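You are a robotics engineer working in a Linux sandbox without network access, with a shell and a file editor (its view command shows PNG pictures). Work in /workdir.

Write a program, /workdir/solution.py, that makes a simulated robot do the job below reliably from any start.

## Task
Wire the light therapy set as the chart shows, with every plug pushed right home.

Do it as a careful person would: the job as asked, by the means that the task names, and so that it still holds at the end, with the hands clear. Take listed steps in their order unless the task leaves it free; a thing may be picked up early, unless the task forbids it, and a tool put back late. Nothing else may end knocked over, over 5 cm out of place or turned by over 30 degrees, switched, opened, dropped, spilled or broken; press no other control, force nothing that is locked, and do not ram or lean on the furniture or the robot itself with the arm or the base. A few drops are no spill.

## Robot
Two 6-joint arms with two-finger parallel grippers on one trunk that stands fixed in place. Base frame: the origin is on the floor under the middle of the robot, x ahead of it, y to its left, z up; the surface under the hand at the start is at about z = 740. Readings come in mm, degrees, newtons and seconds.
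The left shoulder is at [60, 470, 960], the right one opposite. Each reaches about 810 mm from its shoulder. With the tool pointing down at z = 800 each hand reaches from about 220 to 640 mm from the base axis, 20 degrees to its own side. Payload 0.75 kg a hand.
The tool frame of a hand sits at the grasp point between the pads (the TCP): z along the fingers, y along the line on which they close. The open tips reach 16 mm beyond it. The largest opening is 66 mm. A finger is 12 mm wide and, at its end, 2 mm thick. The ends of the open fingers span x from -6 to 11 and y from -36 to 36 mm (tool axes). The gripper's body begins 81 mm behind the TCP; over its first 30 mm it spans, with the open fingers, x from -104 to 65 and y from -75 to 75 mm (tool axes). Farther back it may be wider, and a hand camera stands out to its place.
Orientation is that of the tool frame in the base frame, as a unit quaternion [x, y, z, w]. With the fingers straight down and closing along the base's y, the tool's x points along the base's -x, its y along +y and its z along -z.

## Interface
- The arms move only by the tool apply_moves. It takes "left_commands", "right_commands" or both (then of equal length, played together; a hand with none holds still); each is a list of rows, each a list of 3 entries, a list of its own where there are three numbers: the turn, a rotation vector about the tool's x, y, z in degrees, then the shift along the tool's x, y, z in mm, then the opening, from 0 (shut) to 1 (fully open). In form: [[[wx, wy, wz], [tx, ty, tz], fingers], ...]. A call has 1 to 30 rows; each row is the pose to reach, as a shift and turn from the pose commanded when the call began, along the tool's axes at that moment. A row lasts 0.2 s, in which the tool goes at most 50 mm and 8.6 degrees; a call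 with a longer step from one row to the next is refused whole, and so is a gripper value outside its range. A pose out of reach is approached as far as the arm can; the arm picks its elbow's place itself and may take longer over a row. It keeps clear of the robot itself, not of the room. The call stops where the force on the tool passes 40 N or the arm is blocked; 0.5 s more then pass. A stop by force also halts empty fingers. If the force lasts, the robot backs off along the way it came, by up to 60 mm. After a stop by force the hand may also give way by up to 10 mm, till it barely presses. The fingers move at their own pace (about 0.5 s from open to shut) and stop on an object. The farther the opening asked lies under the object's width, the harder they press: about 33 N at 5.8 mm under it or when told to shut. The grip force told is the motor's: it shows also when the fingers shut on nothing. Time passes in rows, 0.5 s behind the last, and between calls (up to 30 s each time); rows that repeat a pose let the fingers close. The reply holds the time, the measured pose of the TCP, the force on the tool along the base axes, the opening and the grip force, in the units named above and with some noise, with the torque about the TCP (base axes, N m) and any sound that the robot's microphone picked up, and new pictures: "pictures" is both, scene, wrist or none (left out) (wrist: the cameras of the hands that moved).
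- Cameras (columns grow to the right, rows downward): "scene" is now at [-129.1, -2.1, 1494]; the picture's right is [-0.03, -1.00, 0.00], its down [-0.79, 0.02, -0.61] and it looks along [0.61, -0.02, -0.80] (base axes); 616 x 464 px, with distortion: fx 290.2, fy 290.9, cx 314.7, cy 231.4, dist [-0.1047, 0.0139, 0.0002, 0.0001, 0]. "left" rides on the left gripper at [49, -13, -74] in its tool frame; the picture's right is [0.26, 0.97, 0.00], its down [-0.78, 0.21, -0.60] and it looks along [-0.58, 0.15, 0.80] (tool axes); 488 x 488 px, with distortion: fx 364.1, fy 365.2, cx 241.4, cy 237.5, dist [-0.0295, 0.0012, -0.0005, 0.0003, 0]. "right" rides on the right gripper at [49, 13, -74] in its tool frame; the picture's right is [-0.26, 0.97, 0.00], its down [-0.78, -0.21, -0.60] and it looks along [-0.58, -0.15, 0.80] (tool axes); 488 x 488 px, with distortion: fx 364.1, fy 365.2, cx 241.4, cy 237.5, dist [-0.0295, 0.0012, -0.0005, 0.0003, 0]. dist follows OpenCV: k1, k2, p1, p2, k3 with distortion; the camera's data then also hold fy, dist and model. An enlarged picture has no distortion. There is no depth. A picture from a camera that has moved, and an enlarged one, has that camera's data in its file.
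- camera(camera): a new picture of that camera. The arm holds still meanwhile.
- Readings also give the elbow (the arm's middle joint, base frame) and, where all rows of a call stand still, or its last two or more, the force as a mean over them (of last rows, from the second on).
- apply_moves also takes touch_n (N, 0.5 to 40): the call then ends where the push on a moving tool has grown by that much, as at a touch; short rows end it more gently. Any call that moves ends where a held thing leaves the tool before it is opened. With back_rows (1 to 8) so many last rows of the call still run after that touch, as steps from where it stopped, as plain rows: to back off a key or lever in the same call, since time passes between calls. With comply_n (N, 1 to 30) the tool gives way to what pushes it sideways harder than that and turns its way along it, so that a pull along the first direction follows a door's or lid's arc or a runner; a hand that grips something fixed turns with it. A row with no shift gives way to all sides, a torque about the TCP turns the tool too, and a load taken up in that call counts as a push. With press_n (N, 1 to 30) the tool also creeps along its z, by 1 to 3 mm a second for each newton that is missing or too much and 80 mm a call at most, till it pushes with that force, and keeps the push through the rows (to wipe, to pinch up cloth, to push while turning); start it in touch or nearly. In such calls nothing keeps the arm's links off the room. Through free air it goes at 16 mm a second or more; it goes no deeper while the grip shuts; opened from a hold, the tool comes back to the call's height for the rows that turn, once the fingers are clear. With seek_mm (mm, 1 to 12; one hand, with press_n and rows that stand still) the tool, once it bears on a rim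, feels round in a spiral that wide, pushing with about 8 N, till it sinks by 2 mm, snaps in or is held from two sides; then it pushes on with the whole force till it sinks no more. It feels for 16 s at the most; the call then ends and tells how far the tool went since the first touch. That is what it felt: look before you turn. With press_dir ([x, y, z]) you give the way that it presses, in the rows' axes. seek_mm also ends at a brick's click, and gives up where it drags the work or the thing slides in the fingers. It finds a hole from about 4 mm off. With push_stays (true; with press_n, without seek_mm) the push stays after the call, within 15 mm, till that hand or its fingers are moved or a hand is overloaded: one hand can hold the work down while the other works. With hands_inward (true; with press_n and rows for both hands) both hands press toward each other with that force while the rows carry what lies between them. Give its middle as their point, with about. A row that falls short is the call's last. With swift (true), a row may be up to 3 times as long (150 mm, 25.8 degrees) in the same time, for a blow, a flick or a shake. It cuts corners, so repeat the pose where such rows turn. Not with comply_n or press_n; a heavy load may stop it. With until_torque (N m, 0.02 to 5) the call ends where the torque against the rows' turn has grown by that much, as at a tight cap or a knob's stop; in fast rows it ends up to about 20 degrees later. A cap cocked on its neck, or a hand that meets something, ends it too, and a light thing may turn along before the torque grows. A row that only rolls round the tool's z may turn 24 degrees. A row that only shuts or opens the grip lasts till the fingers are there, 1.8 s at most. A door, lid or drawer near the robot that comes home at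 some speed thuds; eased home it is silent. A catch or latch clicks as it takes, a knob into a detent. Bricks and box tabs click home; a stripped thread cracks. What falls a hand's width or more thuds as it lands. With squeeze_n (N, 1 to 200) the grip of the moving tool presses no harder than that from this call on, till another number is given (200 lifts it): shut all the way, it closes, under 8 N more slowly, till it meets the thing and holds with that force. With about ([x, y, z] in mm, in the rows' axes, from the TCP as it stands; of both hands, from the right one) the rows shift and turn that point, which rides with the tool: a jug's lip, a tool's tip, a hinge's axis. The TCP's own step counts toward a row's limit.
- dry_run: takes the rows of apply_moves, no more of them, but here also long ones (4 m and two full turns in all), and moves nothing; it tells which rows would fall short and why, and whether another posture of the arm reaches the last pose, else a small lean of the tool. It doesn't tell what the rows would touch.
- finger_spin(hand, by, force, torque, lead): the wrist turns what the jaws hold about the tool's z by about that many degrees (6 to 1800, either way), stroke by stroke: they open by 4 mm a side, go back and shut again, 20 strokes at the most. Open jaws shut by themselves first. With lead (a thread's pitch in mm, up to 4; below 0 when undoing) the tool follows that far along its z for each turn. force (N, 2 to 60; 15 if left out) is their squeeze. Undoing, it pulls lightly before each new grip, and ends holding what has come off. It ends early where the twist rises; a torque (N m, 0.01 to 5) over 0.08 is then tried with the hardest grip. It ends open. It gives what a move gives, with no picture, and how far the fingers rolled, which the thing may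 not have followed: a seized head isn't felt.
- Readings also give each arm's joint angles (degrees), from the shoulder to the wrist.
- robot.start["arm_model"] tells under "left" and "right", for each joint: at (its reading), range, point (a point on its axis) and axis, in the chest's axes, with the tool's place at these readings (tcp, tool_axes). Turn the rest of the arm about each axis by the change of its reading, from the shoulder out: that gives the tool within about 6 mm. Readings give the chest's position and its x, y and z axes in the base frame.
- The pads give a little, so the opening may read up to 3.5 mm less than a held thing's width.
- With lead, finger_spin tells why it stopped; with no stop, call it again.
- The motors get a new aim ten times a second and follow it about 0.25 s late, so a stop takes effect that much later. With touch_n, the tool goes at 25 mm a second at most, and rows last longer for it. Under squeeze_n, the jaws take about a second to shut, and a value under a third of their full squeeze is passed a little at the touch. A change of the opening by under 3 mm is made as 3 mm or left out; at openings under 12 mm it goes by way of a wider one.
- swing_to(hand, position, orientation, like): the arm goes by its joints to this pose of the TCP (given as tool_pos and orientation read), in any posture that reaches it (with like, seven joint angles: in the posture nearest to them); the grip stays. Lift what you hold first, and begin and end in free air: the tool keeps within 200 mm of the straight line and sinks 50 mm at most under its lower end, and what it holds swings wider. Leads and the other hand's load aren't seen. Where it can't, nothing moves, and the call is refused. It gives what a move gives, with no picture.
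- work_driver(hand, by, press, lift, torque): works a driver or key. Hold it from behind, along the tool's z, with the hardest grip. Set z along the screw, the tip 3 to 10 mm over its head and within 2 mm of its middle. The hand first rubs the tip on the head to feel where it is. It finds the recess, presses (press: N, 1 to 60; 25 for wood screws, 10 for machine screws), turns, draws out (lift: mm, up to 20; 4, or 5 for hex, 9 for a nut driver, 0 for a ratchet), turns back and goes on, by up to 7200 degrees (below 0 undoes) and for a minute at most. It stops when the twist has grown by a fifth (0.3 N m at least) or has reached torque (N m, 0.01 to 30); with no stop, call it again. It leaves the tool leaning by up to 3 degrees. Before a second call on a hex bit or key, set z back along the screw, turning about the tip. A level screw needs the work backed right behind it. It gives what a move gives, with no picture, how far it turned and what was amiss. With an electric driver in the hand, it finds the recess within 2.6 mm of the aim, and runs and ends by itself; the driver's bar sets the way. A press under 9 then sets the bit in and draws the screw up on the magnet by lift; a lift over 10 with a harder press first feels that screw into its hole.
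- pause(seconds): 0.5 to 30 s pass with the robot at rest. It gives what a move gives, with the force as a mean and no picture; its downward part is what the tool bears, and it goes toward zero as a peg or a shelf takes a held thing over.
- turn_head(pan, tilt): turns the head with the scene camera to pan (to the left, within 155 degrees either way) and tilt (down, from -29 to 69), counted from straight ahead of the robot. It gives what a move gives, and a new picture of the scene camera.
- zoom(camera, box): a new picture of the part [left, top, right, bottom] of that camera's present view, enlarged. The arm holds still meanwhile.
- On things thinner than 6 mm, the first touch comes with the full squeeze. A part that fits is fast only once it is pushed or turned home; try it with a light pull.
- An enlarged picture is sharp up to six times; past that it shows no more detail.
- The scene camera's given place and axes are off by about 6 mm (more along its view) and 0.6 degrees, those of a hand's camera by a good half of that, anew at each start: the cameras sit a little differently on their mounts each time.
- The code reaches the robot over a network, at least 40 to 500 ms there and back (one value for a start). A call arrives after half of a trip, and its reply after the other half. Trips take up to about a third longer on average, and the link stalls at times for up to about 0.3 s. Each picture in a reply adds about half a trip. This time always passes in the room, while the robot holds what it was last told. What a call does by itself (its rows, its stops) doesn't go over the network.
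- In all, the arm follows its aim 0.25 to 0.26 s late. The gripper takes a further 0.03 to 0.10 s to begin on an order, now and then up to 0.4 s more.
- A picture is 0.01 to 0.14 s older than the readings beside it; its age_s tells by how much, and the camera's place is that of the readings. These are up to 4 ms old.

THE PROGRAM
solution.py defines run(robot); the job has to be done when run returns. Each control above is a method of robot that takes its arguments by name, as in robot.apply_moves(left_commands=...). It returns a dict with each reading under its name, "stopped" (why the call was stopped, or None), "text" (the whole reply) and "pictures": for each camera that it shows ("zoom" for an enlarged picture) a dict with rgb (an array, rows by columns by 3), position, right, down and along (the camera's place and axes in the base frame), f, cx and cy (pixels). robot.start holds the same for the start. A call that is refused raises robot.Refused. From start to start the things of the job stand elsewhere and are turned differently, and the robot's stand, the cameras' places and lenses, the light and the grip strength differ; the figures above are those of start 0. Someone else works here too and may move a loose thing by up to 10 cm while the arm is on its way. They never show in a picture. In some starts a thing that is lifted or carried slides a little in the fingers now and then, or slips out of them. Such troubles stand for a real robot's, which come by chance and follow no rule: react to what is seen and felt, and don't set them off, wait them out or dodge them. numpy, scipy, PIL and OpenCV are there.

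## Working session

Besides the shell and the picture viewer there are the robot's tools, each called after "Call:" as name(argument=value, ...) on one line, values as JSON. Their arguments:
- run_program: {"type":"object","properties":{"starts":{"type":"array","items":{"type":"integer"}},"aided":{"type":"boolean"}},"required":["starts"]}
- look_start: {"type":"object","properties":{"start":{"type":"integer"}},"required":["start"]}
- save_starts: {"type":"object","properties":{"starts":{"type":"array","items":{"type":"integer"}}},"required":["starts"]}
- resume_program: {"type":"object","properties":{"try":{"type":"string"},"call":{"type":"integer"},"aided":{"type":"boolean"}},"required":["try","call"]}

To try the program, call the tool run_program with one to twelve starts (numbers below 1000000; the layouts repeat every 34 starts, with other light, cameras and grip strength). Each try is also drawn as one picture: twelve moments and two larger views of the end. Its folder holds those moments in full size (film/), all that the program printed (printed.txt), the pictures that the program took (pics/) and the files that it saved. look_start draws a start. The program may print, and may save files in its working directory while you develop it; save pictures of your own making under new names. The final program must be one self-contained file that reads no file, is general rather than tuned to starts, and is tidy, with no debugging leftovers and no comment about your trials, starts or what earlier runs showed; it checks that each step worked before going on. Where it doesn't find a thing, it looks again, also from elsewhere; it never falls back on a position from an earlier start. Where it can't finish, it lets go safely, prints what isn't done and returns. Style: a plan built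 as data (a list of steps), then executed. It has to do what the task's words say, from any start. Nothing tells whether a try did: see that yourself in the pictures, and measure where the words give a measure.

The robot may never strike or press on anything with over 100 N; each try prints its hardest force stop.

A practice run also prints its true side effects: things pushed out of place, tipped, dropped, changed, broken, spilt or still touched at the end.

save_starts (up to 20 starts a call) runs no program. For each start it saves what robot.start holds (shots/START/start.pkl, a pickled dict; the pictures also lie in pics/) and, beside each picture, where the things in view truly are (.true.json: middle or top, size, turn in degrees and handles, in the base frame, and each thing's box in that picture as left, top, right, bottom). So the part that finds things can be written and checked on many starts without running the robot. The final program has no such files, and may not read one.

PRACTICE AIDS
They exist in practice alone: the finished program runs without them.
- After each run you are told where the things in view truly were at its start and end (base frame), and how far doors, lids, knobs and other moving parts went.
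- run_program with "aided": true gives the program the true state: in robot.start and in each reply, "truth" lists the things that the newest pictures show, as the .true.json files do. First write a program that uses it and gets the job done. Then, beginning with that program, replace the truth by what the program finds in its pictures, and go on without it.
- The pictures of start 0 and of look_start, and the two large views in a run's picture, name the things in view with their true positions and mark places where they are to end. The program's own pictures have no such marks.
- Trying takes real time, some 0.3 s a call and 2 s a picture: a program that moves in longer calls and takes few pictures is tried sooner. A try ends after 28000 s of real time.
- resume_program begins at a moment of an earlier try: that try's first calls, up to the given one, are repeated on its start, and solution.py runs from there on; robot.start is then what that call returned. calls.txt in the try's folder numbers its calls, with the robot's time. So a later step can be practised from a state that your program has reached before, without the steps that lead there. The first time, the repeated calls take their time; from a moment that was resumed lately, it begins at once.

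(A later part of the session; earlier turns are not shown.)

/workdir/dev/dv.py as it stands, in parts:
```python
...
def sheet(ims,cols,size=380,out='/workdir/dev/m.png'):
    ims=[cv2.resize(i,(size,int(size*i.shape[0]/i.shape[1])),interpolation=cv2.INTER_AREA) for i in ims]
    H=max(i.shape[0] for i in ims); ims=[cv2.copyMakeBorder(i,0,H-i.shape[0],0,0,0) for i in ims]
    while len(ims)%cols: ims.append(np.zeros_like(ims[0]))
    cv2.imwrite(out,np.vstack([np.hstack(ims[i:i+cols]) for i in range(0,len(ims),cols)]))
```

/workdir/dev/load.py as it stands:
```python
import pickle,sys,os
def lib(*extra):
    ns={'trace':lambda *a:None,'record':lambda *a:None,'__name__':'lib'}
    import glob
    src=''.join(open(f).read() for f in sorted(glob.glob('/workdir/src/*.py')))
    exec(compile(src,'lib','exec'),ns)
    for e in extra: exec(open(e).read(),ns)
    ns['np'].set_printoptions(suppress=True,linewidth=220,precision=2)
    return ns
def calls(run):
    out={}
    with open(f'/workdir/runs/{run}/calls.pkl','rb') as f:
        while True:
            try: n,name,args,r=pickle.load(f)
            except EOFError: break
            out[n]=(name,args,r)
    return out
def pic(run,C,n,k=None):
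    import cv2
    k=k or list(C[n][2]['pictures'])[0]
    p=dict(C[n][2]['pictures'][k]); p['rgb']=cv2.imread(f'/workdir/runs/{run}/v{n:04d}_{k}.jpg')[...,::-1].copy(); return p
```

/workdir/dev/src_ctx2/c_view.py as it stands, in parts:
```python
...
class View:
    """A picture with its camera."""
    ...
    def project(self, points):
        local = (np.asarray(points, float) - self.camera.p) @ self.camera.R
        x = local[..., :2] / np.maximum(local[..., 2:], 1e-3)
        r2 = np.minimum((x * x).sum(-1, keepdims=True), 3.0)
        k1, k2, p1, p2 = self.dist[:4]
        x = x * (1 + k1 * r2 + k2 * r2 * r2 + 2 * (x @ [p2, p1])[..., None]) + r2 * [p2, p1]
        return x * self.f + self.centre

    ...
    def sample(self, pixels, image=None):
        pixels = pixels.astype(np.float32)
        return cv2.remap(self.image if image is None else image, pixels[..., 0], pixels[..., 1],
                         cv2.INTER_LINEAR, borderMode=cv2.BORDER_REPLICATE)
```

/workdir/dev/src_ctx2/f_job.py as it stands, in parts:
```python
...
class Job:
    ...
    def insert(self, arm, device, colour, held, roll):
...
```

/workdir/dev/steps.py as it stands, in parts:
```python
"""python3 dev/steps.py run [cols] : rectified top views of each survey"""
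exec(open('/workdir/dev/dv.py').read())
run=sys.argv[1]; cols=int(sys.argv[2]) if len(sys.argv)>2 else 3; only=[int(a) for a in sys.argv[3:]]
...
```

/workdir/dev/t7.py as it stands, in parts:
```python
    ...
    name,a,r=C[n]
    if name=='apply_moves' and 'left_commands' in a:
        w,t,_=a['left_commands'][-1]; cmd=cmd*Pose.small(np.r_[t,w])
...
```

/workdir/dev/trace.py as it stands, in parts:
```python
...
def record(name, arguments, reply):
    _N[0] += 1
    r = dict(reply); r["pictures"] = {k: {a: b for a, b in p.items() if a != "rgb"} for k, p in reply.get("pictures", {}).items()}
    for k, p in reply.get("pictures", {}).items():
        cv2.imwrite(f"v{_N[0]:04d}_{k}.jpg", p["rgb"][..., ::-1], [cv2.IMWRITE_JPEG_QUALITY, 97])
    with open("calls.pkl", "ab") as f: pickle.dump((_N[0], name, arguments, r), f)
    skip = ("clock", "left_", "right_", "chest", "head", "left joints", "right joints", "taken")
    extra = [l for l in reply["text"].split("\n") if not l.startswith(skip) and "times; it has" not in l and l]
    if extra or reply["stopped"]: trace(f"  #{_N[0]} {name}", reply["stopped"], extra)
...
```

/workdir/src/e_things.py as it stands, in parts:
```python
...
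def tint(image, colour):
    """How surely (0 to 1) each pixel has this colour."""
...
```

View /workdir/dev/m1.png

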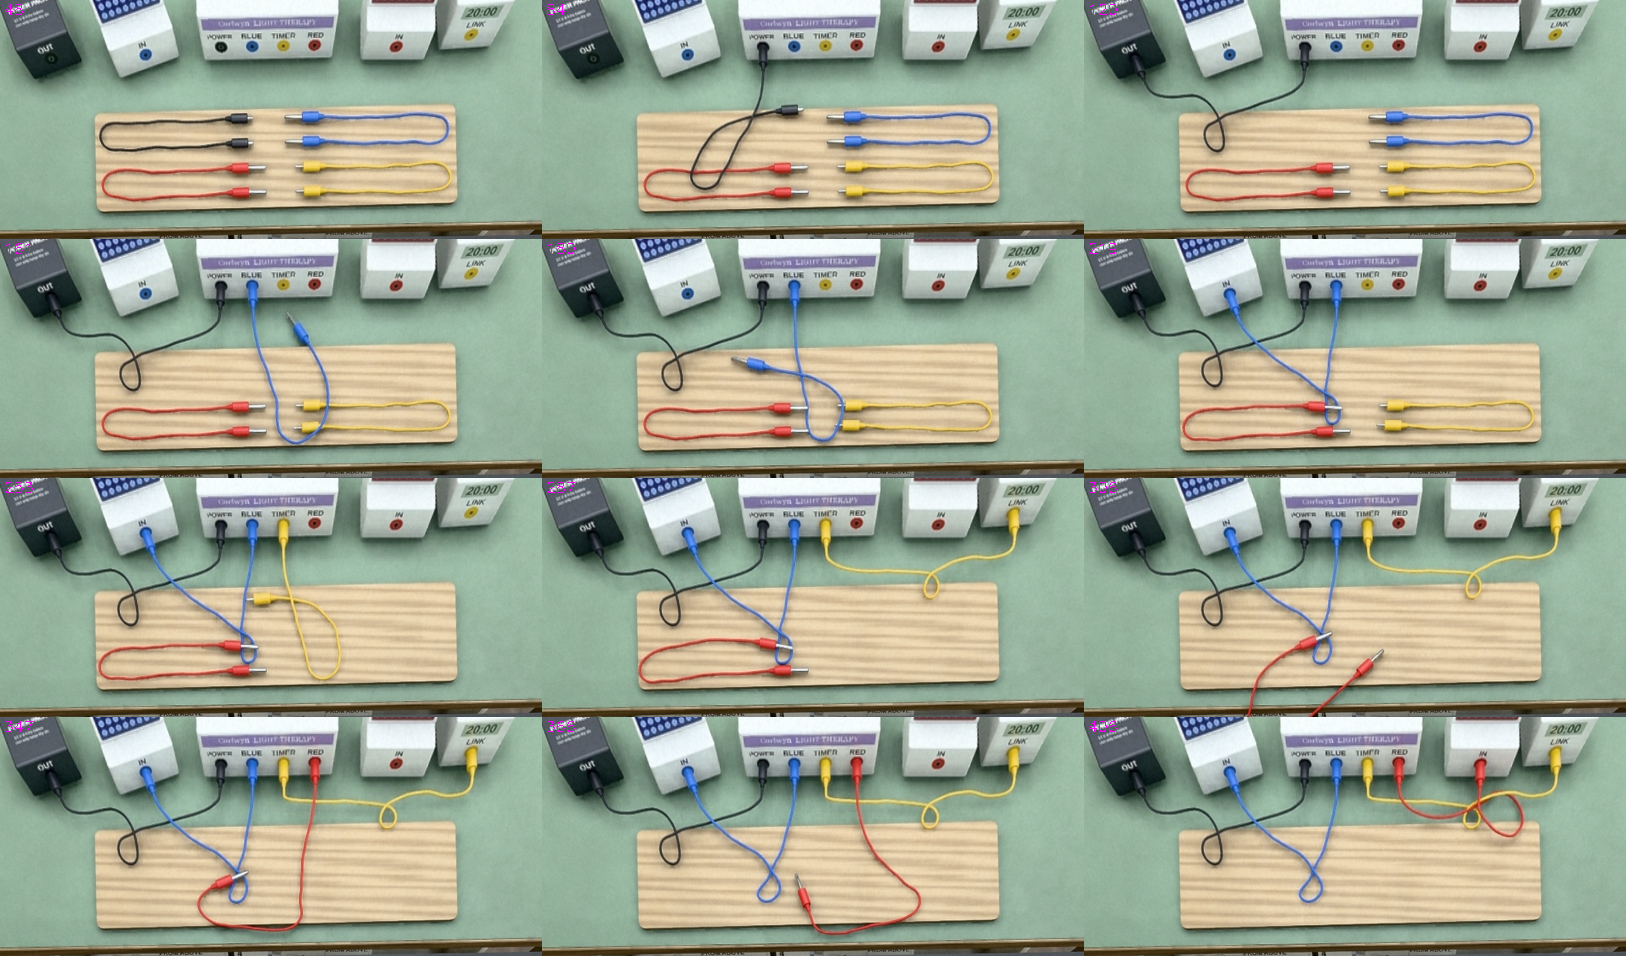

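View /workdir/dev/m2.png

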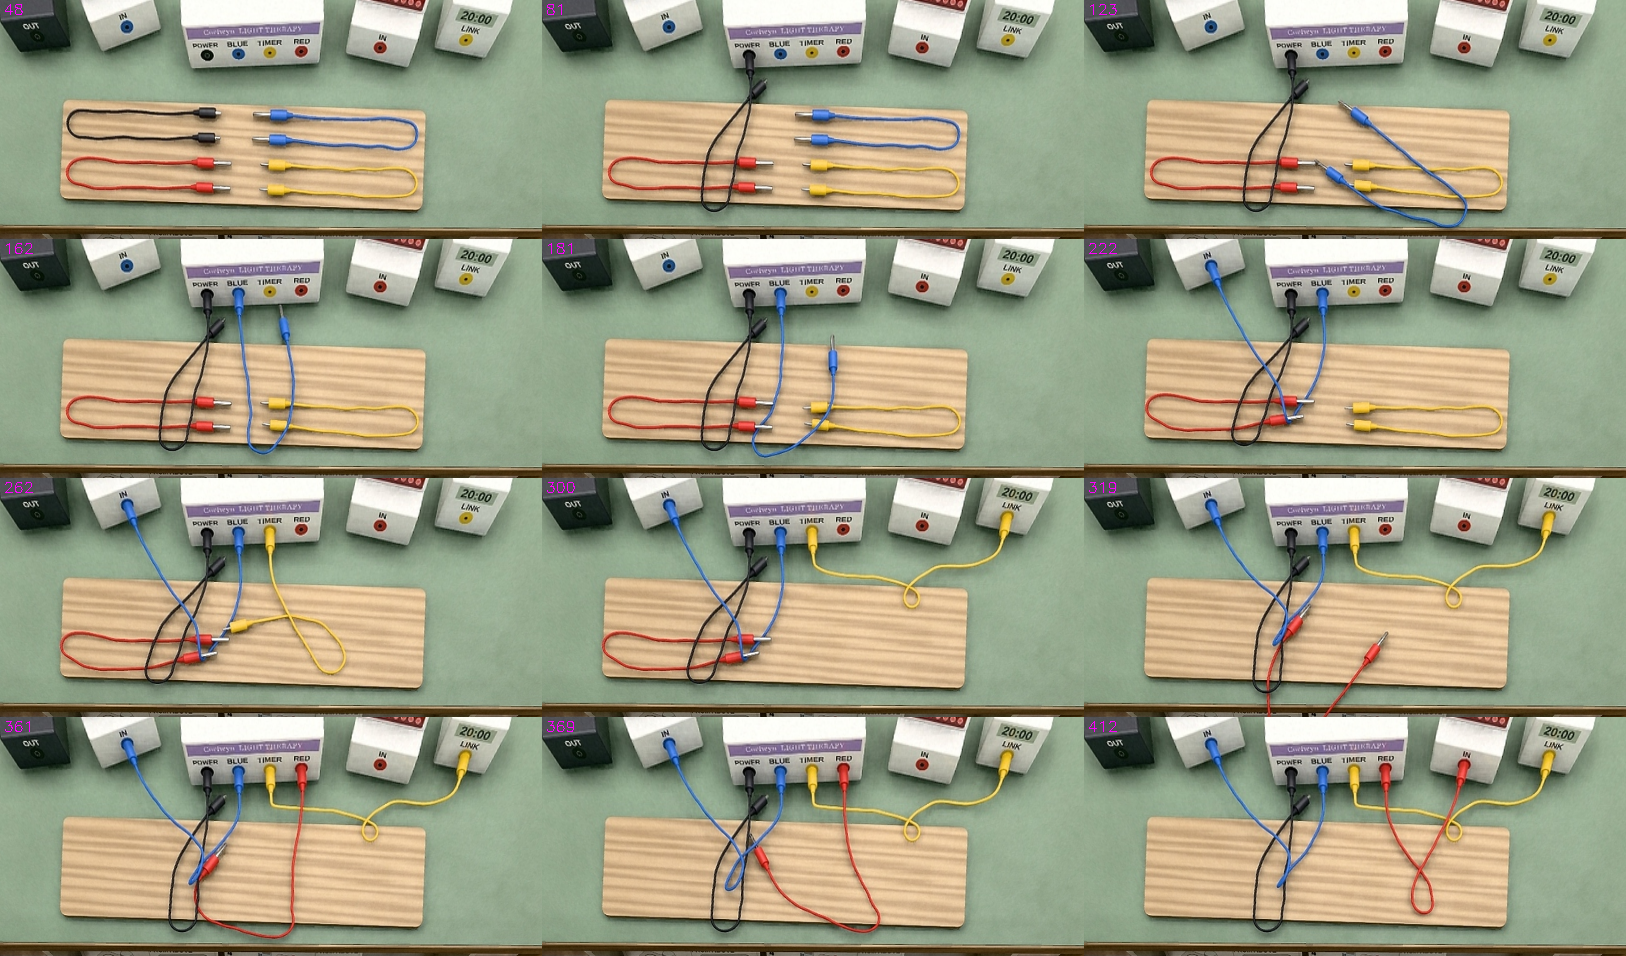

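```bash
cd /workdir && ls shots/26 shots/26/pics && python3 -c "
import json
t=json.load(open('shots/26/pics/000_scene.true.json'))
print(str(t)[:1500])"; sed -n 1,12p runs/016_start26/calls.txt; tail -3 runs/016_start26/calls.txt; stat -c '%y %n' runs/016_start*/v0002* runs/016_start*/printed.txt runs/016_start26/solution.py
```

```text
shots/26:
pics
start.pkl

shots/26/pics:
000_left.json
000_left.png
000_left.true.json
000_right.json
000_right.png
000_right.true.json
000_scene.json
000_scene.png
000_scene.true.json
{'time_s': 0.0, 'things': [{'name': 'red lead', 'centre': [326.0, 255.0, 752.0], 'corners': [[302.0, 144.0, 756.0], [344.0, 143.0, 756.0], [345.0, 352.0, 751.0], [318.0, 355.0, 751.0]], 'top_z': 756.0, 'box': [177, 277, 264, 298]}, {'name': 'red plug', 'centre': [301.0, 112.0, 756.0], 'size': [15.0, 15.0, 68.0], 'yaw': -57.0, 'tilt': 90, 'foot_top_z': [749.0, 764.0], 'box': [261, 294, 290, 301]}, {'name': 'red plug', 'centre': [343.0, 111.0, 756.0], 'size': [15.0, 15.0, 68.0], 'yaw': -7.0, 'tilt': 90, 'foot_top_z': [749.0, 764.0], 'box': [264, 279, 292, 286]}, {'name': 'yellow lead', 'centre': [316.0, -132.0, 752.0], 'corners': [[298.0, -20.0, 756.0], [298.0, -228.0, 751.0], [332.0, -226.0, 751.0], [340.0, -21.0, 756.0]], 'top_z': 756.0, 'box': [333, 284, 425, 307]}, {'name': 'yellow plug', 'centre': [298.0, 4.0, 756.0], 'size': [15.0, 15.0, 52.0], 'yaw': -176.0, 'tilt': 90, 'foot_top_z': [749.0, 764.0], 'box': [311, 296, 333, 304]}, {'name': 'yellow plug', 'centre': [340.0, 3.0, 756.0], 'size': [15.0, 15.0, 52.0], 'yaw': -168.0, 'tilt': 90, 'foot_top_z': [749.0, 764.0], 'box': [313, 281, 333, 288]}, {'name': 'black lead', 'centre': [410.0, 253.0, 752.0], 'corners': [[396.0, 352.0, 751.0], [386.0, 142.0, 756.0], [428.0, 141.0, 756.0], [430.0, 352.0, 751.0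]], 'top_z': 756.0, 'box': [186, 251, 269, 269]}, {'name': 'black plug', 'centre': [386.0, 120.0, 756.0], 'size': [15.0, 15.0, 48.0], 'yaw': -32.0, 'tilt': 90, 'foot_top_z': [749.0, 764.0], 'box': [267, 264, 286, 271]}, {'nam
1 1.3 s turn_head
2 3.5 s apply_moves
3 4.7 s swing_to
4 7.6 s apply_moves
5 8.8 s swing_to
6 9.1 s zoom
7 9.7 s zoom
8 22.5 s apply_moves
9 22.9 s camera
10 26.4 s apply_moves
11 26.9 s camera
12 31.4 s apply_moves
411 936.7 s apply_moves
412 937.1 s zoom
413 937.7 s zoom
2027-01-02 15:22:14.352365079 +0000 runs/016_start1/printed.txt
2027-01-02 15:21:46.740363759 +0000 runs/016_start12/printed.txt
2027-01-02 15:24:47.596372405 +0000 runs/016_start26/printed.txt
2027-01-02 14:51:04.911836977 +0000 runs/016_start26/solution.pystat: cannot statx 'runs/016_start*/v0002*': No such file or directory
```

```bash
cd /workdir && cat > dev/timing.py <<'EOF'
import sys; sys.path.insert(0,'/workdir/dev')
from load import *
run=sys.argv[1]; C=calls(run)
T=[float(l.split()[1]) for l in open(f'/workdir/runs/{run}/calls.txt')]
rows=sum(len(v[1].get('left_commands',v[1].get('right_commands',[]))) for v in C.values())
import collections
print(collections.Counter(v[0] for v in C.values()),'rows',rows,'row time',rows*.2,'total',T[-1])
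gap=collections.defaultdict(list)
for n in C:
    if n<2: continue
    name,a,r=C[n]; k=len(a.get('left_commands',a.get('right_commands',[])))
    prev=C[n-1][0]+':'+str(C[n-1][1].get('camera',''))[:5].replace('right','hand').replace('left','hand')
    gap[prev].append(T[n-1]-T[n-2]-(k*.2+.5 if k else 0))
for k,v in gap.items(): print(k,len(v),round(sum(v)),round(max(v),1))
EOF
python3 dev/timing.py 016_start12; grep -v "leads" runs/016_start12/trace.txt | sed -n '/STEP (.controller., .blue/,/STEP (.blue panel/p' | cut -c1-150 | head -60
```

```text
Counter({'apply_moves': 305, 'zoom': 53, 'camera': 46, 'swing_to': 2, 'turn_head': 1}) rows 2531 row time 506.20000000000005 total 830.1
turn_head: 1 0 0.4
apply_moves: 305 87 1.0
swing_to: 2 0 0.3
zoom:scene 25 43 9.6
camera:hand 46 26 0.8
zoom:hand 27 13 0.6
STEP ('controller', 'blue') 118
survey controller (array([526.14,   5.66, 740.  ]), 1.2, np.float64(0.84))
survey blue panel (array([509.82, 207.11, 740.  ]), 20.1, np.float64(0.64))
survey red panel (array([ 523.44, -207.21,  740.  ]), -0.6, np.float64(0.68))
survey timer (array([ 545.36, -332.02,  740.  ]), 3.8, np.float64(0.77))
survey power pack (array([504.93, 363.48, 740.  ]), 21.1, np.float64(0.64))
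  candidate blue 1.27 [377.76 -53.61 756.5 ] 90.57
  candidate blue 1.25 [419.29 -51.78 756.5 ] 90.02
  candidate blue 0.86 [426.2  -92.85 756.5 ] -70.93
  candidate blue 0.79 [384.64 -95.77 756.5 ] -71.77
  candidate blue 0.63 [373.78 -39.25 756.5 ] 100.73
  candidate blue 0.62 [611.41 196.24 756.5 ] -170.31
  candidate blue 0.61 [680.47 315.86 756.5 ] 9.77
  candidate blue 0.61 [581.53 277.67 756.5 ] -149.7
way 5.13 ['right', 35, 16] [377.76 -53.61 756.5 ] 90.57 least 2.47
inspect controller 0.86 [-2.13 -2.02  0.89  0.14 -0.06 -0.02] [524.05   3.59 740.89]
hover [0.98, 0.97, 0.87, 0.98] [373.61 -51.99 756.83] [ 1.66  4.13  0.33  0.01 -1.46  0.79]
close 0.96 [372.87 -54.15 758.22] [-2.11  0.79  1.44 -0.    0.43  0.05]
  [s0127]
down [ 0.96 -1.22  0.43] [-6.5, -5.8, 5.3]
shut 13.5 [1.2  0.   0.33]
sight plug 0.92 0.54 [-0.66  0.08 -0.09 -0.    0.39 -0.34]
sight socket [0.95, 0.52, 0.8] [-0.15 -0.14  0.28]
  [s0135]
sight plug 0.91 0.46 [-0.01  0.02 -0.01 -0.    0.02  0.08]
sight socket [0.94, 0.5, 0.68] [-0.25 -0.12 -0.12]
  [s0138]
#139 at -13 tip [-12.74  -0.11   0.07] tilt [0.16 0.05] F [-7. -9.  3.] [('blue plug', [483, 26, 770]), ('light cont', [590, 0, 782])]
#140 at -8 tip [-7.59  0.44  0.14] tilt [0.25 0.08] F [ -8. -10.   4.] [('blue plug', [488, 26, 770]), ('light cont', [590, 0, 782])]
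#141 at -4 tip [-5.3   0.38  0.2 ] tilt [ 0.11 -0.05] F [ -8. -10.   3.] [('blue plug', [490, 26, 770]), ('light cont', [590, 0, 782])]
#142 poke tip [1.75 0.31 0.5 ] tilt [-0.26 -0.03] F [-10. -11.   3.] [('blue plug', [497, 26, 770]), ('light cont', [590, 0, 782])]
#143 F=2.0 16 -16 tip [ 5.37 -0.7   0.69] tilt [-0.11  0.34] F [11. 15. -7.] [('blue plug', [501, 26, 770]), ('light cont', [590, 0, 782])]
#144 F=4.0 16 -16 tip [10.35 -0.64  0.74] tilt [0.11 0.37] F [ 11.  18. -10.] [('blue plug', [506, 25, 770]), ('light cont', [590, 0, 782])]
#145 F=3.5 16 -16 tip [14.09 -0.24  0.21] tilt [0.09 0.04] F [10. 17. -9.] [('blue plug', [510, 25, 770]), ('light cont', [590, 0, 782])]
#146 F=3.5 16 -16 tip [16.72 -0.15 -0.1 ] tilt [0.03 0.27] F [ 9. 16. -8.] [('blue plug', [512, 26, 770]), ('light cont', [590, 0, 782])]
#147 F=3.5 16 -16 tip [19.14  0.12  0.16] tilt [-0.2   0.04] F [ 9. 15. -8.] [('blue plug', [514, 26, 770]), ('light cont', [590, 0, 782])]
#148 F=3.5 16 -16 tip [20.8  -0.15 -0.13] tilt [-0.05 -0.03] F [ 6. 13. -6.] [('blue plug', [516, 26, 770]), ('light cont', [590, 0, 782])]
#149 F=3.5 16 -16 tip [21.95  0.49 -0.14] tilt [-0.   -0.03] F [ 6. 13. -8.] [('blue plug', [518, 26, 770]), ('light cont', [590, 0, 782])]
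#150 F=4.0 16 -16 tip [23.39  0.01 -0.22] tilt [-0.07  0.19] F [ 8. 15. -8.] [('blue plug', [519, 26, 770]), ('light cont', [590, 0, 782])]
#151 F=4.5 16 -16 tip [25.66  0.15 -0.08] tilt [ 0.12 -0.01] F [ 7. 15. -8.] [('blue plug', [521, 26, 770]), ('light cont', [590, 0, 782])]
#152 F=4.5 16 -16 tip [28.23  0.15 -0.11] tilt [0.12 0.23] F [10. 17. -8.] [('blue plug', [524, 26, 770]), ('light cont', [590, 0, 782])]
  #153 apply_moves None ['heard: snap']
#153 F=4.5 16 -16 tip [29.95 -0.1  -0.3 ] tilt [0.06 0.  ] F [ 7. 14. -7.] [('blue plug', [526, 26, 770]), ('light cont', [590, 0, 782])]
inspect controller 0.77 [ 0.55  0.86 -0.75  0.07  0.    0.13] [524.21   3.72 740.81]
  gap 0.75 [ 0.22 -0.06 -0.18 -0.    0.22  0.42]
  [s0158]
RESULT controller blue True -0.22 [('blue plug', [526, 26, 770]), ('light cont', [590, 0, 782])]
STEP ('blue panel', 'blue') 158
```

```bash
cd /workdir && cat > dev/t30.py <<'EOF'
exec(open('/workdir/dev/dv.py').read())
import json
ims=[]
for s in range(34):
    st=pickle.load(open(f'/workdir/shots/{s}/start.pkl','rb')); v=View(st['pictures']['scene'])
    k=4.0
    xs,ys=np.arange(760,150,-k),np.arange(660,-660,-k)
    grid=np.dstack([*np.meshgrid(xs,ys,indexing='ij'),np.full((len(xs),len(ys)),740.)])
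    im=np.ascontiguousarray(v.sample(v.project(grid))[...,::-1].astype(np.uint8)); cv2.putText(im,str(s),(3,14),0,0.5,(255,0,255),1)
    r=int((760-235)/k); im[r,::6]=(255,0,255)
    ims.append(im)
sheet(ims,5,330)
EOF
python3 dev/t30.py
```

```text
(no output)
```

View /workdir/dev/m.png

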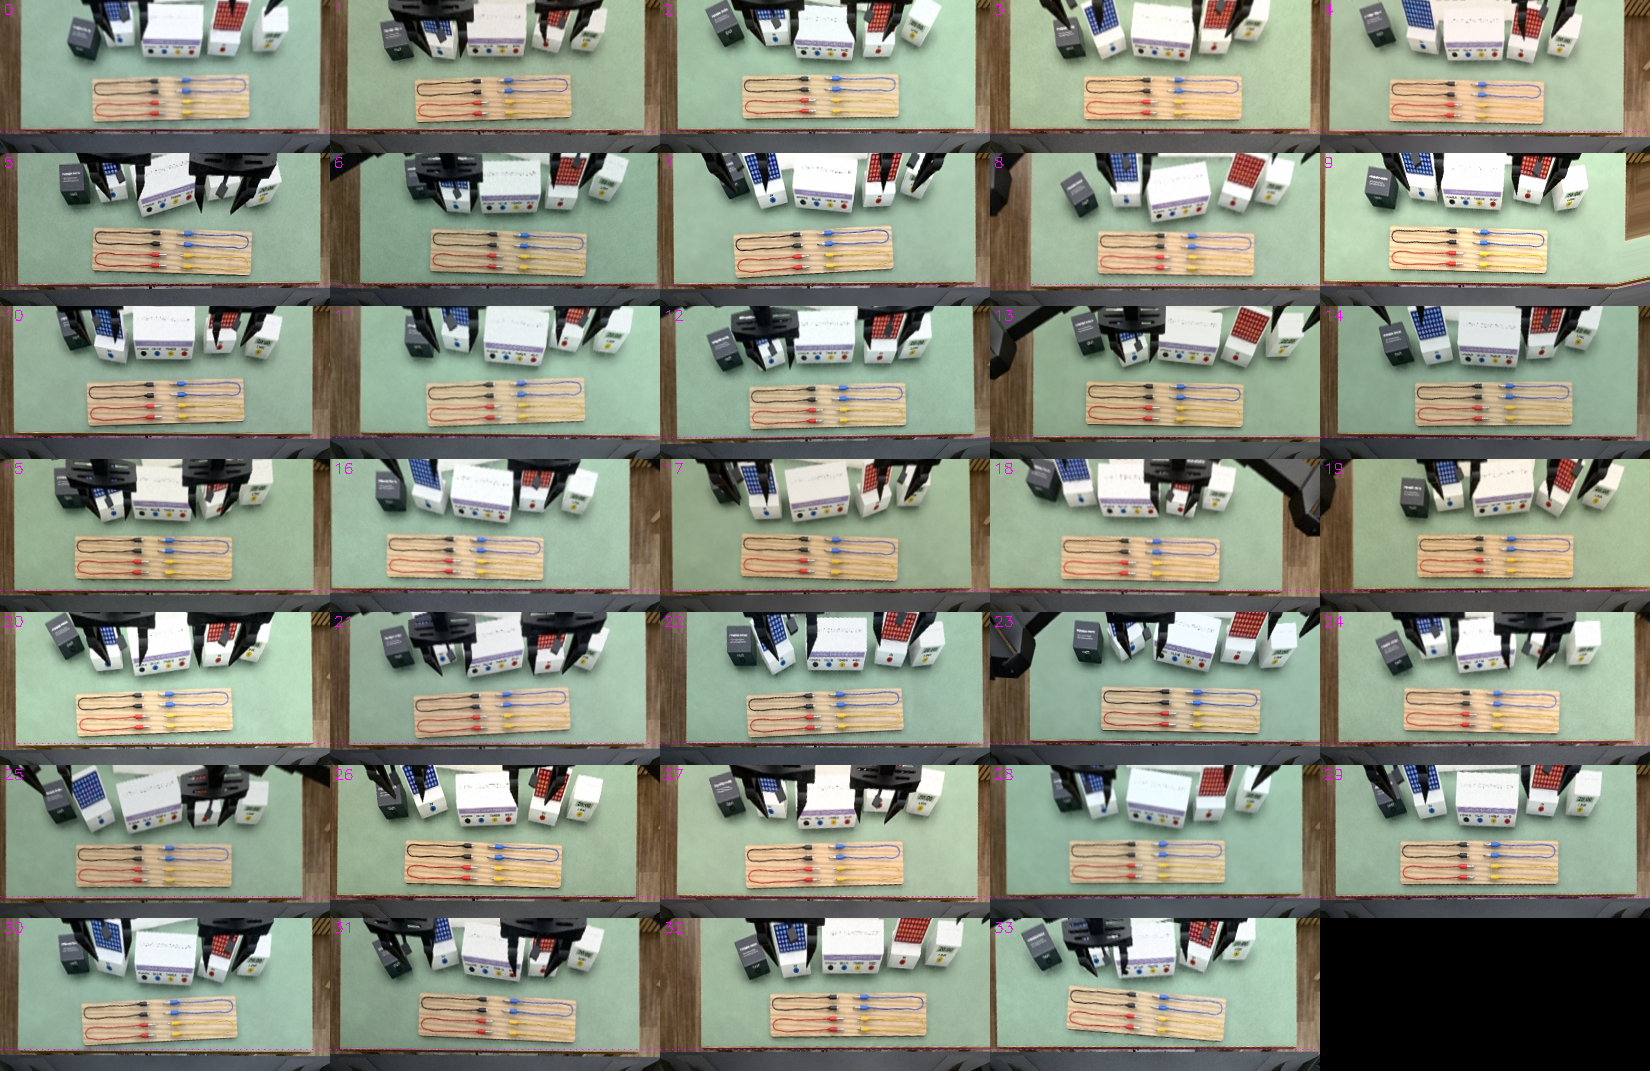

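```bash
cd /workdir && cat > dev/t31.py <<'EOF'
exec(open('/workdir/dev/dv.py').read())
def lead_mask(image, colour, cell):
    if colour != "black":
        return tint(image, colour)
    value = image.max(2)
    around = cv2.morphologyEx(value, cv2.MORPH_CLOSE, cv2.getStructuringElement(cv2.MORPH_ELLIPSE, (int(30 / cell) | 1,) * 2))
    return np.clip((0.78 - value / (around + 1)) / 0.2, 0, 1) * (1 - np.maximum(tint(image, "blue"), tint(image, "red")))
ims=[]
def chart(v,mid,ext,cell):
    xs, ys = (np.arange(m + e, m - e, -cell) for m, e in zip(mid, ext))
    grid = np.dstack([*np.meshgrid(xs, ys, indexing="ij"), np.full((len(xs), len(ys)), 752.)])
    return v.sample(v.project(grid))
for run,n in [('016_start26',81),('016_start26',361),('016_start12',87),('016_start1',48)]:
    C=calls(run); 
    while not(C[n][0]=='zoom' and C[n][1]['camera']=='scene'): n+=1
    v=View(pic(run,C,n)); im=chart(v,(410,170),(200,200),1.0)
    ims+=[im[...,::-1].astype(np.uint8), np.dstack([lead_mask(im,'black',1.0)*255]*3).astype(np.uint8)]
for s in (0,25):
    v=View(pickle.load(open(f'/workdir/shots/{s}/start.pkl','rb'))['pictures']['scene']); im=chart(v,(410,170),(200,200),1.0)
    ims+=[im[...,::-1].astype(np.uint8), np.dstack([lead_mask(im,'black',1.0)*255]*3).astype(np.uint8)]
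sheet(ims,4,400)
EOF
python3 dev/t31.py
```

```text
(no output)
```

View /workdir/dev/m.png

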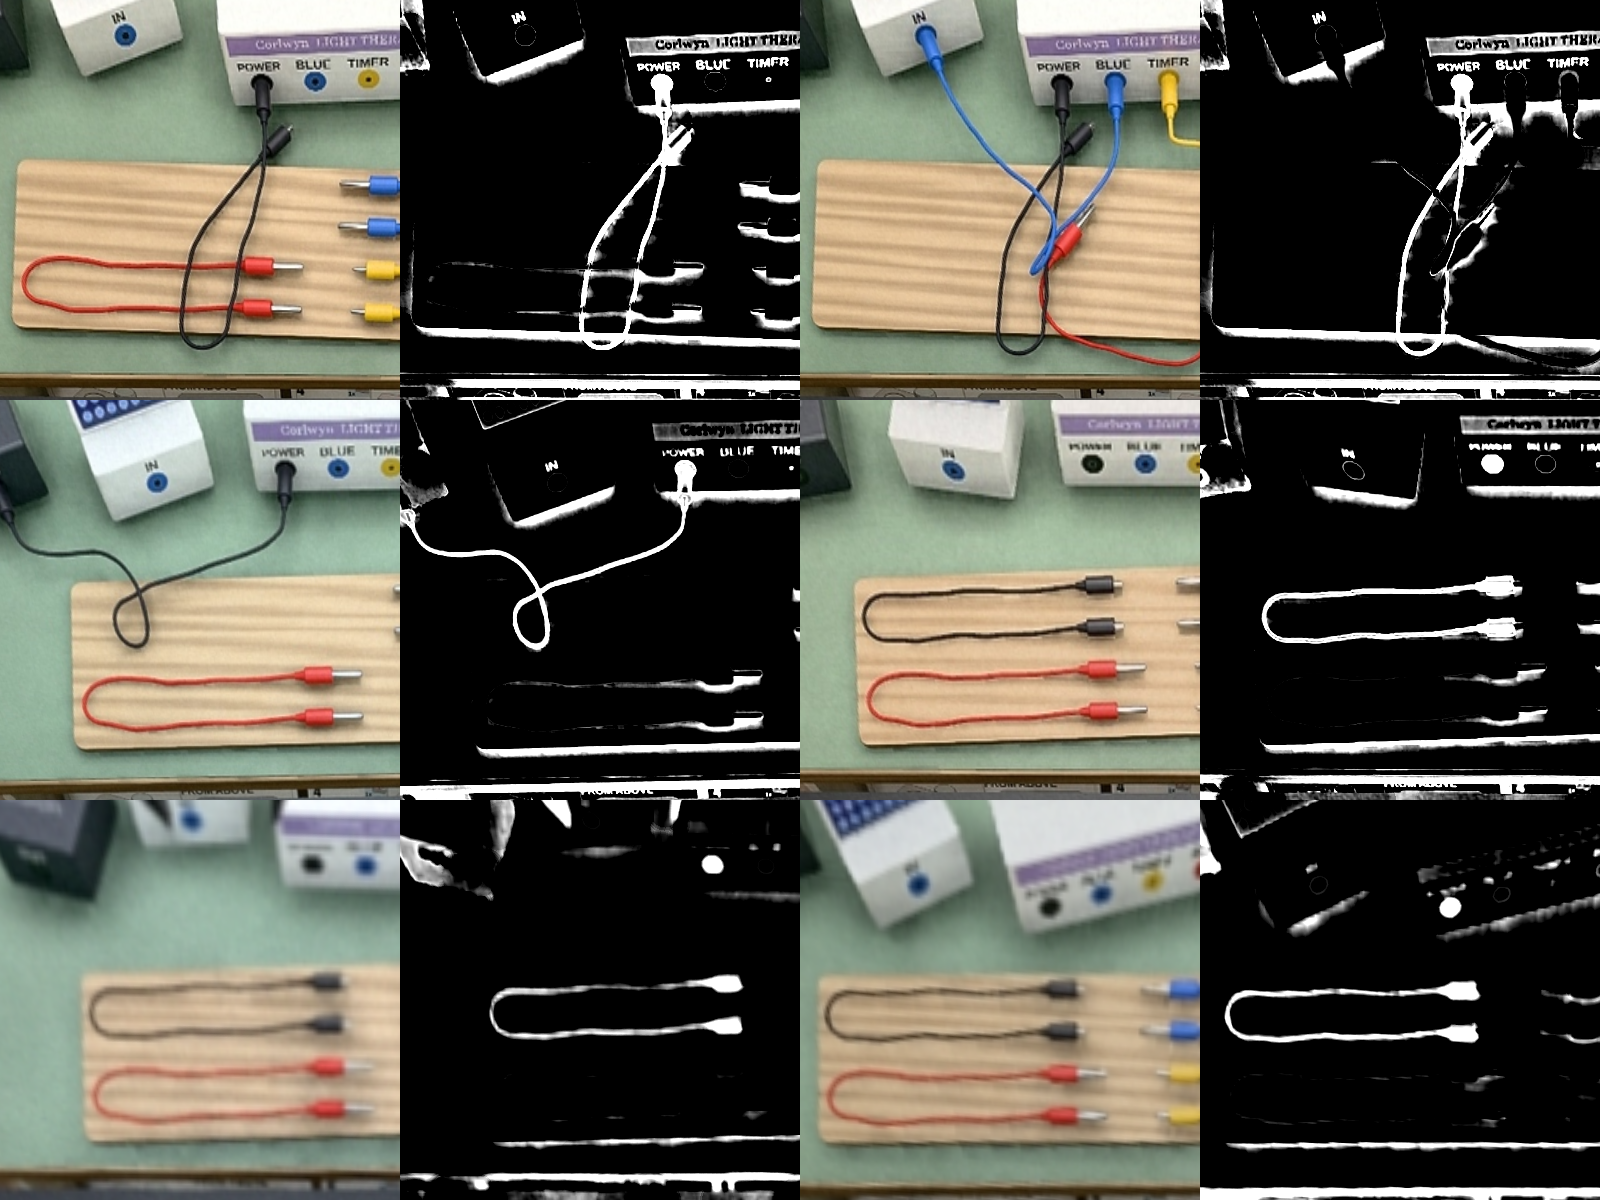

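```bash
cd /workdir && cat > dev/t32.py <<'EOF'
exec(open('/workdir/dev/dv.py').read())
import json
def green(im):
    r,g,b=np.moveaxis(im.astype(float),-1,0)
    m=(g>1.08*r)&(g>1.03*b)&(g>90)
    return np.median(im[m],axis=0), round(m.mean(),2)
for run in ('016_start26','016_start1'):
    C=calls(run)
    for cam in ('left','right','scene'):
        ns=[n for n in C if C[n][0] in('camera','zoom') and C[n][1]['camera']==cam][::7]
        print(run,cam,[tuple(green(pic(run,C,n)['rgb'])[0].astype(int).tolist()) for n in ns])
for s in range(0,34,2):
    st=pickle.load(open(f'/workdir/shots/{s}/start.pkl','rb')); T=json.load(open(f'/workdir/shots/{s}/pics/000_scene.true.json'))['things']
    out=[]
    for cam in ('scene','left','right'):
        v=View(st['pictures'][cam]); gr,share=green(v.image); out.append((gr.astype(int).tolist(),float(share)))
    v=View(st['pictures']['scene']); gr,_=green(v.image); im=v.image*np.array([135,170,140])/gr
    px=v.project([t['centre'] for t in T if t['name']=='black plug'][0]); u,w=px.round().astype(int); patch=im[w-6:w+7,u-8:u+9].reshape(-1,3)
    print(s,out,'black',patch[np.argsort(patch.sum(1))[:12]].mean(0).round(),'wood',patch[np.argsort(patch.sum(1))[-60:]].mean(0).round())
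EOF
python3 dev/t32.py 2>&1 | cut -c1-230
```

```text
numpy/_core/fromnumeric.py:3860: RuntimeWarning: Mean of empty slice.
  return _methods._mean(a, axis=axis, dtype=dtype,
numpy/_core/_methods.py:136: RuntimeWarning: invalid value encountered in divide
  ret = um.true_divide(
/workdir/dev/t32.py:11: RuntimeWarning: invalid value encountered in cast
  print(run,cam,[tuple(green(pic(run,C,n)['rgb'])[0].astype(int).tolist()) for n in ns])
016_start26 left [(114, 139, 120), (118, 144, 123), (121, 148, 129), (-9223372036854775808, -9223372036854775808, -9223372036854775808), (124, 148, 131)]
016_start26 right [(120, 133, 108), (123, 136, 110), (94, 105, 83), (-9223372036854775808, -9223372036854775808, -9223372036854775808), (123, 135, 110), (113, 125, 101)]
016_start26 scene [(145, 167, 139), (153, 174, 147), (145, 167, 139), (153, 174, 147), (145, 166, 139), (152, 173, 146)]
016_start1 left [(119, 142, 121), (125, 147, 125), (116, 138, 118), (118, 139, 119), (121, 142, 122)]
016_start1 right [(113, 138, 119), (132, 158, 138), (121, 145, 126), (140, 165, 146), (122, 147, 127), (116, 140, 122)]
016_start1 scene [(157, 179, 151), (155, 175, 149), (157, 178, 150), (155, 174, 148)]
0 [([151, 179, 161], 0.1), ([111, 133, 117], 0.19), ([121, 142, 126], 0.29)] black [46. 44. 39.] wood [184. 171. 134.]
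2 [([163, 192, 165], 0.14), ([127, 144, 118], 0.21), ([147, 168, 141], 0.24)] black [33. 29. 22.] wood [174. 168. 134.]
4 [([175, 194, 165], 0.11), ([154, 175, 148], 0.49), ([135, 158, 135], 0.3)] black [41. 35. 28.] wood [175. 168. 131.]
6 [([132, 160, 139], 0.15), ([123, 140, 118], 0.23), ([122, 146, 129], 0.26)] black [29. 28. 24.] wood [174. 167. 133.]
8 [([166, 190, 165], 0.11), ([133, 159, 136], 0.26), ([130, 155, 134], 0.37)] black [42. 38. 31.] wood [176. 169. 133.]
10 [([148, 172, 152], 0.12), ([141, 168, 147], 0.31), ([132, 154, 133], 0.3)] black [17. 15. 14.] wood [186. 172. 136.]
12 [([150, 179, 157], 0.14), ([142, 165, 141], 0.24), ([128, 156, 139], 0.26)] black [31. 30. 25.] wood [179. 174. 139.]
14 [([139, 166, 142], 0.12), ([135, 151, 122], 0.27), ([132, 160, 140], 0.23)] black [30. 27. 21.] wood [182. 169. 135.]
16 [([160, 188, 165], 0.11), ([112, 132, 114], 0.2), ([147, 173, 151], 0.3)] black [39. 36. 31.] wood [183. 176. 141.]
18 [([161, 182, 155], 0.1), ([150, 172, 145], 0.32), ([140, 162, 137], 0.14)] black [47. 42. 34.] wood [173. 166. 132.]
20 [([177, 208, 180], 0.13), ([105, 126, 105], 0.18), ([126, 151, 132], 0.24)] black [28. 24. 20.] wood [181. 177. 142.]
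22 [([152, 180, 160], 0.15), ([118, 142, 126], 0.22), ([139, 165, 146], 0.29)] black [26. 24. 21.] wood [187. 182. 145.]
24 [([163, 187, 162], 0.1), ([117, 140, 121], 0.23), ([118, 136, 118], 0.2)] black [40. 38. 30.] wood [177. 170. 135.]
26 [([155, 176, 149], 0.13), ([125, 153, 131], 0.27), ([123, 135, 110], 0.21)] black [19. 12.  4.] wood [178. 171. 134.]
28 [([138, 166, 147], 0.15), ([131, 150, 125], 0.27), ([129, 146, 122], 0.31)] black [49. 48. 40.] wood [199. 188. 147.]
30 [([149, 178, 159], 0.14), ([121, 171, 163], 0.21), ([123, 147, 129], 0.25)] black [30. 28. 24.] wood [178. 171. 136.]
32 [([159, 182, 157], 0.14), ([122, 146, 127], 0.28), ([136, 155, 134], 0.45)] black [31. 29. 25.] wood [173. 168. 135.]
```

```bash
cd /workdir && cat > dev/t31.py <<'EOF'
exec(open('/workdir/dev/dv.py').read())
def lead_mask(image):
    r,g,b=np.moveaxis(image,-1,0)
    v=image.max(2)
    return np.clip((165-(v+3*np.maximum(g-(r+b)/2,0)+2*np.maximum(r-b,0)))/55,0,1)
ims=[]
def chart(v,mid,ext,cell):
    xs, ys = (np.arange(m + e, m - e, -cell) for m, e in zip(mid, ext))
    grid = np.dstack([*np.meshgrid(xs, ys, indexing="ij"), np.full((len(xs), len(ys)), 752.)])
    return v.sample(v.project(grid))
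add=lambda im:ims.extend([im[...,::-1].astype(np.uint8), np.dstack([lead_mask(im)*255]*3).astype(np.uint8)])
for run,n in [('016_start26',361),('016_start12',87),('016_start1',48)]:
    C=calls(run); 
    while not(C[n][0]=='zoom' and C[n][1]['camera']=='scene'): n+=1
    v=View(pic(run,C,n)); add(chart(v,(410,170),(200,200),1.0))
for s in (20,):
    v=View(pickle.load(open(f'/workdir/shots/{s}/start.pkl','rb'))['pictures']['scene']); add(chart(v,(410,170),(200,200),1.0))
for run,n in [('016_start26',79),('016_start26',53),('016_start1',53),('016_start12',91)]:
    C=calls(run)
    while C[n][0]!='camera': n+=1
    add(View(pic(run,C,n)).image)
sheet(ims,6,270)
EOF
python3 dev/t31.py
```

```text
(no output)
```

View /workdir/dev/m.png

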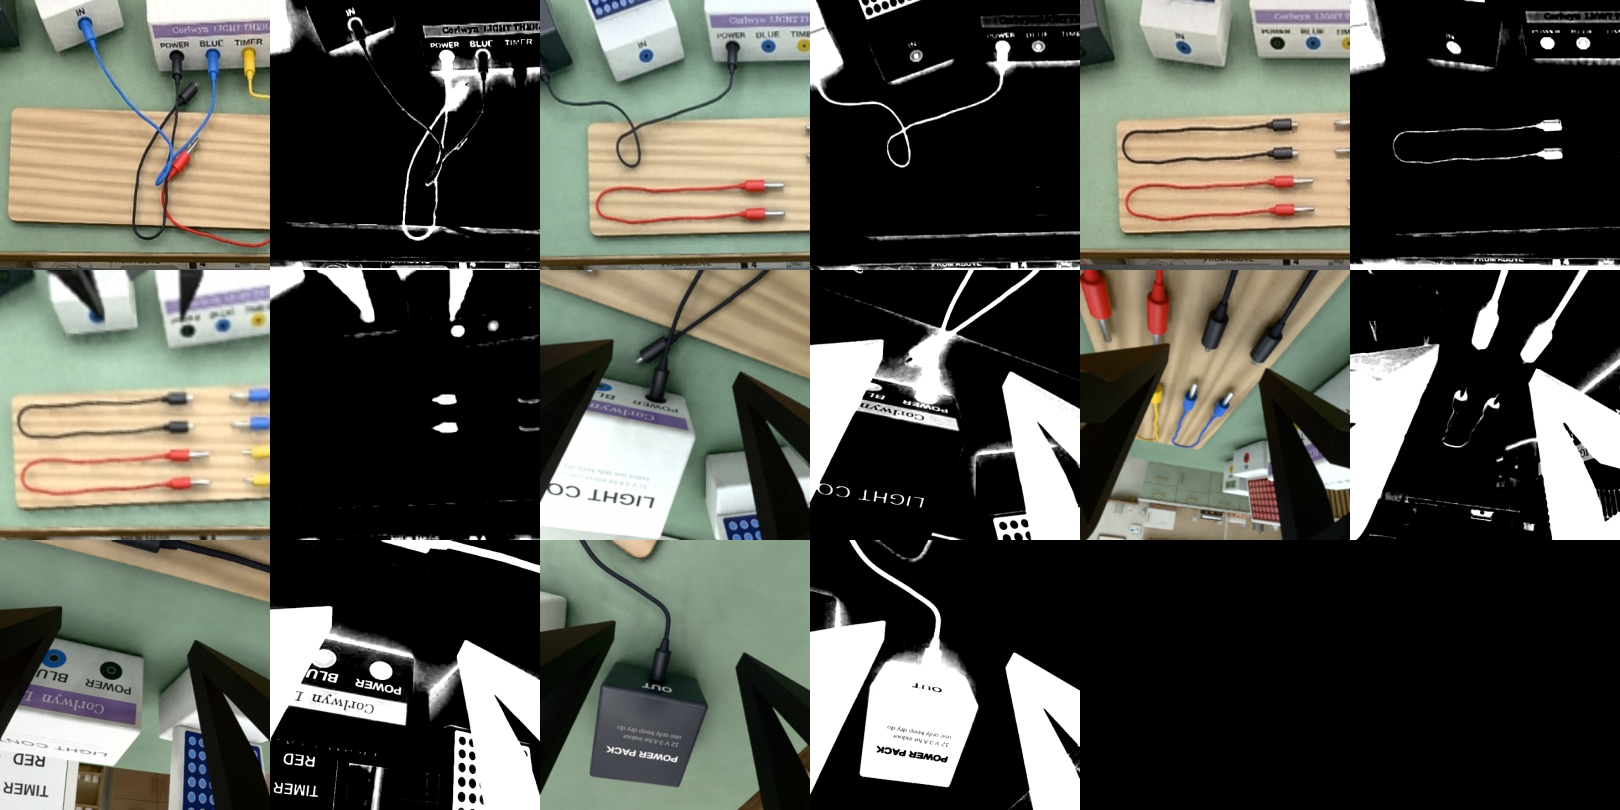

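```bash
cd /workdir && python3 - <<'EOF'
s=open('dev/t31.py').read()
a=s.index('def lead_mask'); b=s.index('ims=[]')
s=s[:a]+'''def ramp(x,a,b): return np.clip((x-a)/(b-a),0,1)
def lead_mask(image):
    r,g,b=np.moveaxis(cv2.GaussianBlur(image,(0,0),0.7)+25,-1,0)
    return ramp(image.max(2),145,110)*ramp(2*g/(r+b),1.11,1.05)*ramp(r/b,1.35,1.2)*ramp(b/r,1.5,1.3)
'''+s[b:]
open('dev/t31.py','w').write(s)
EOF
python3 dev/t31.py
```

```text
(no output)
```

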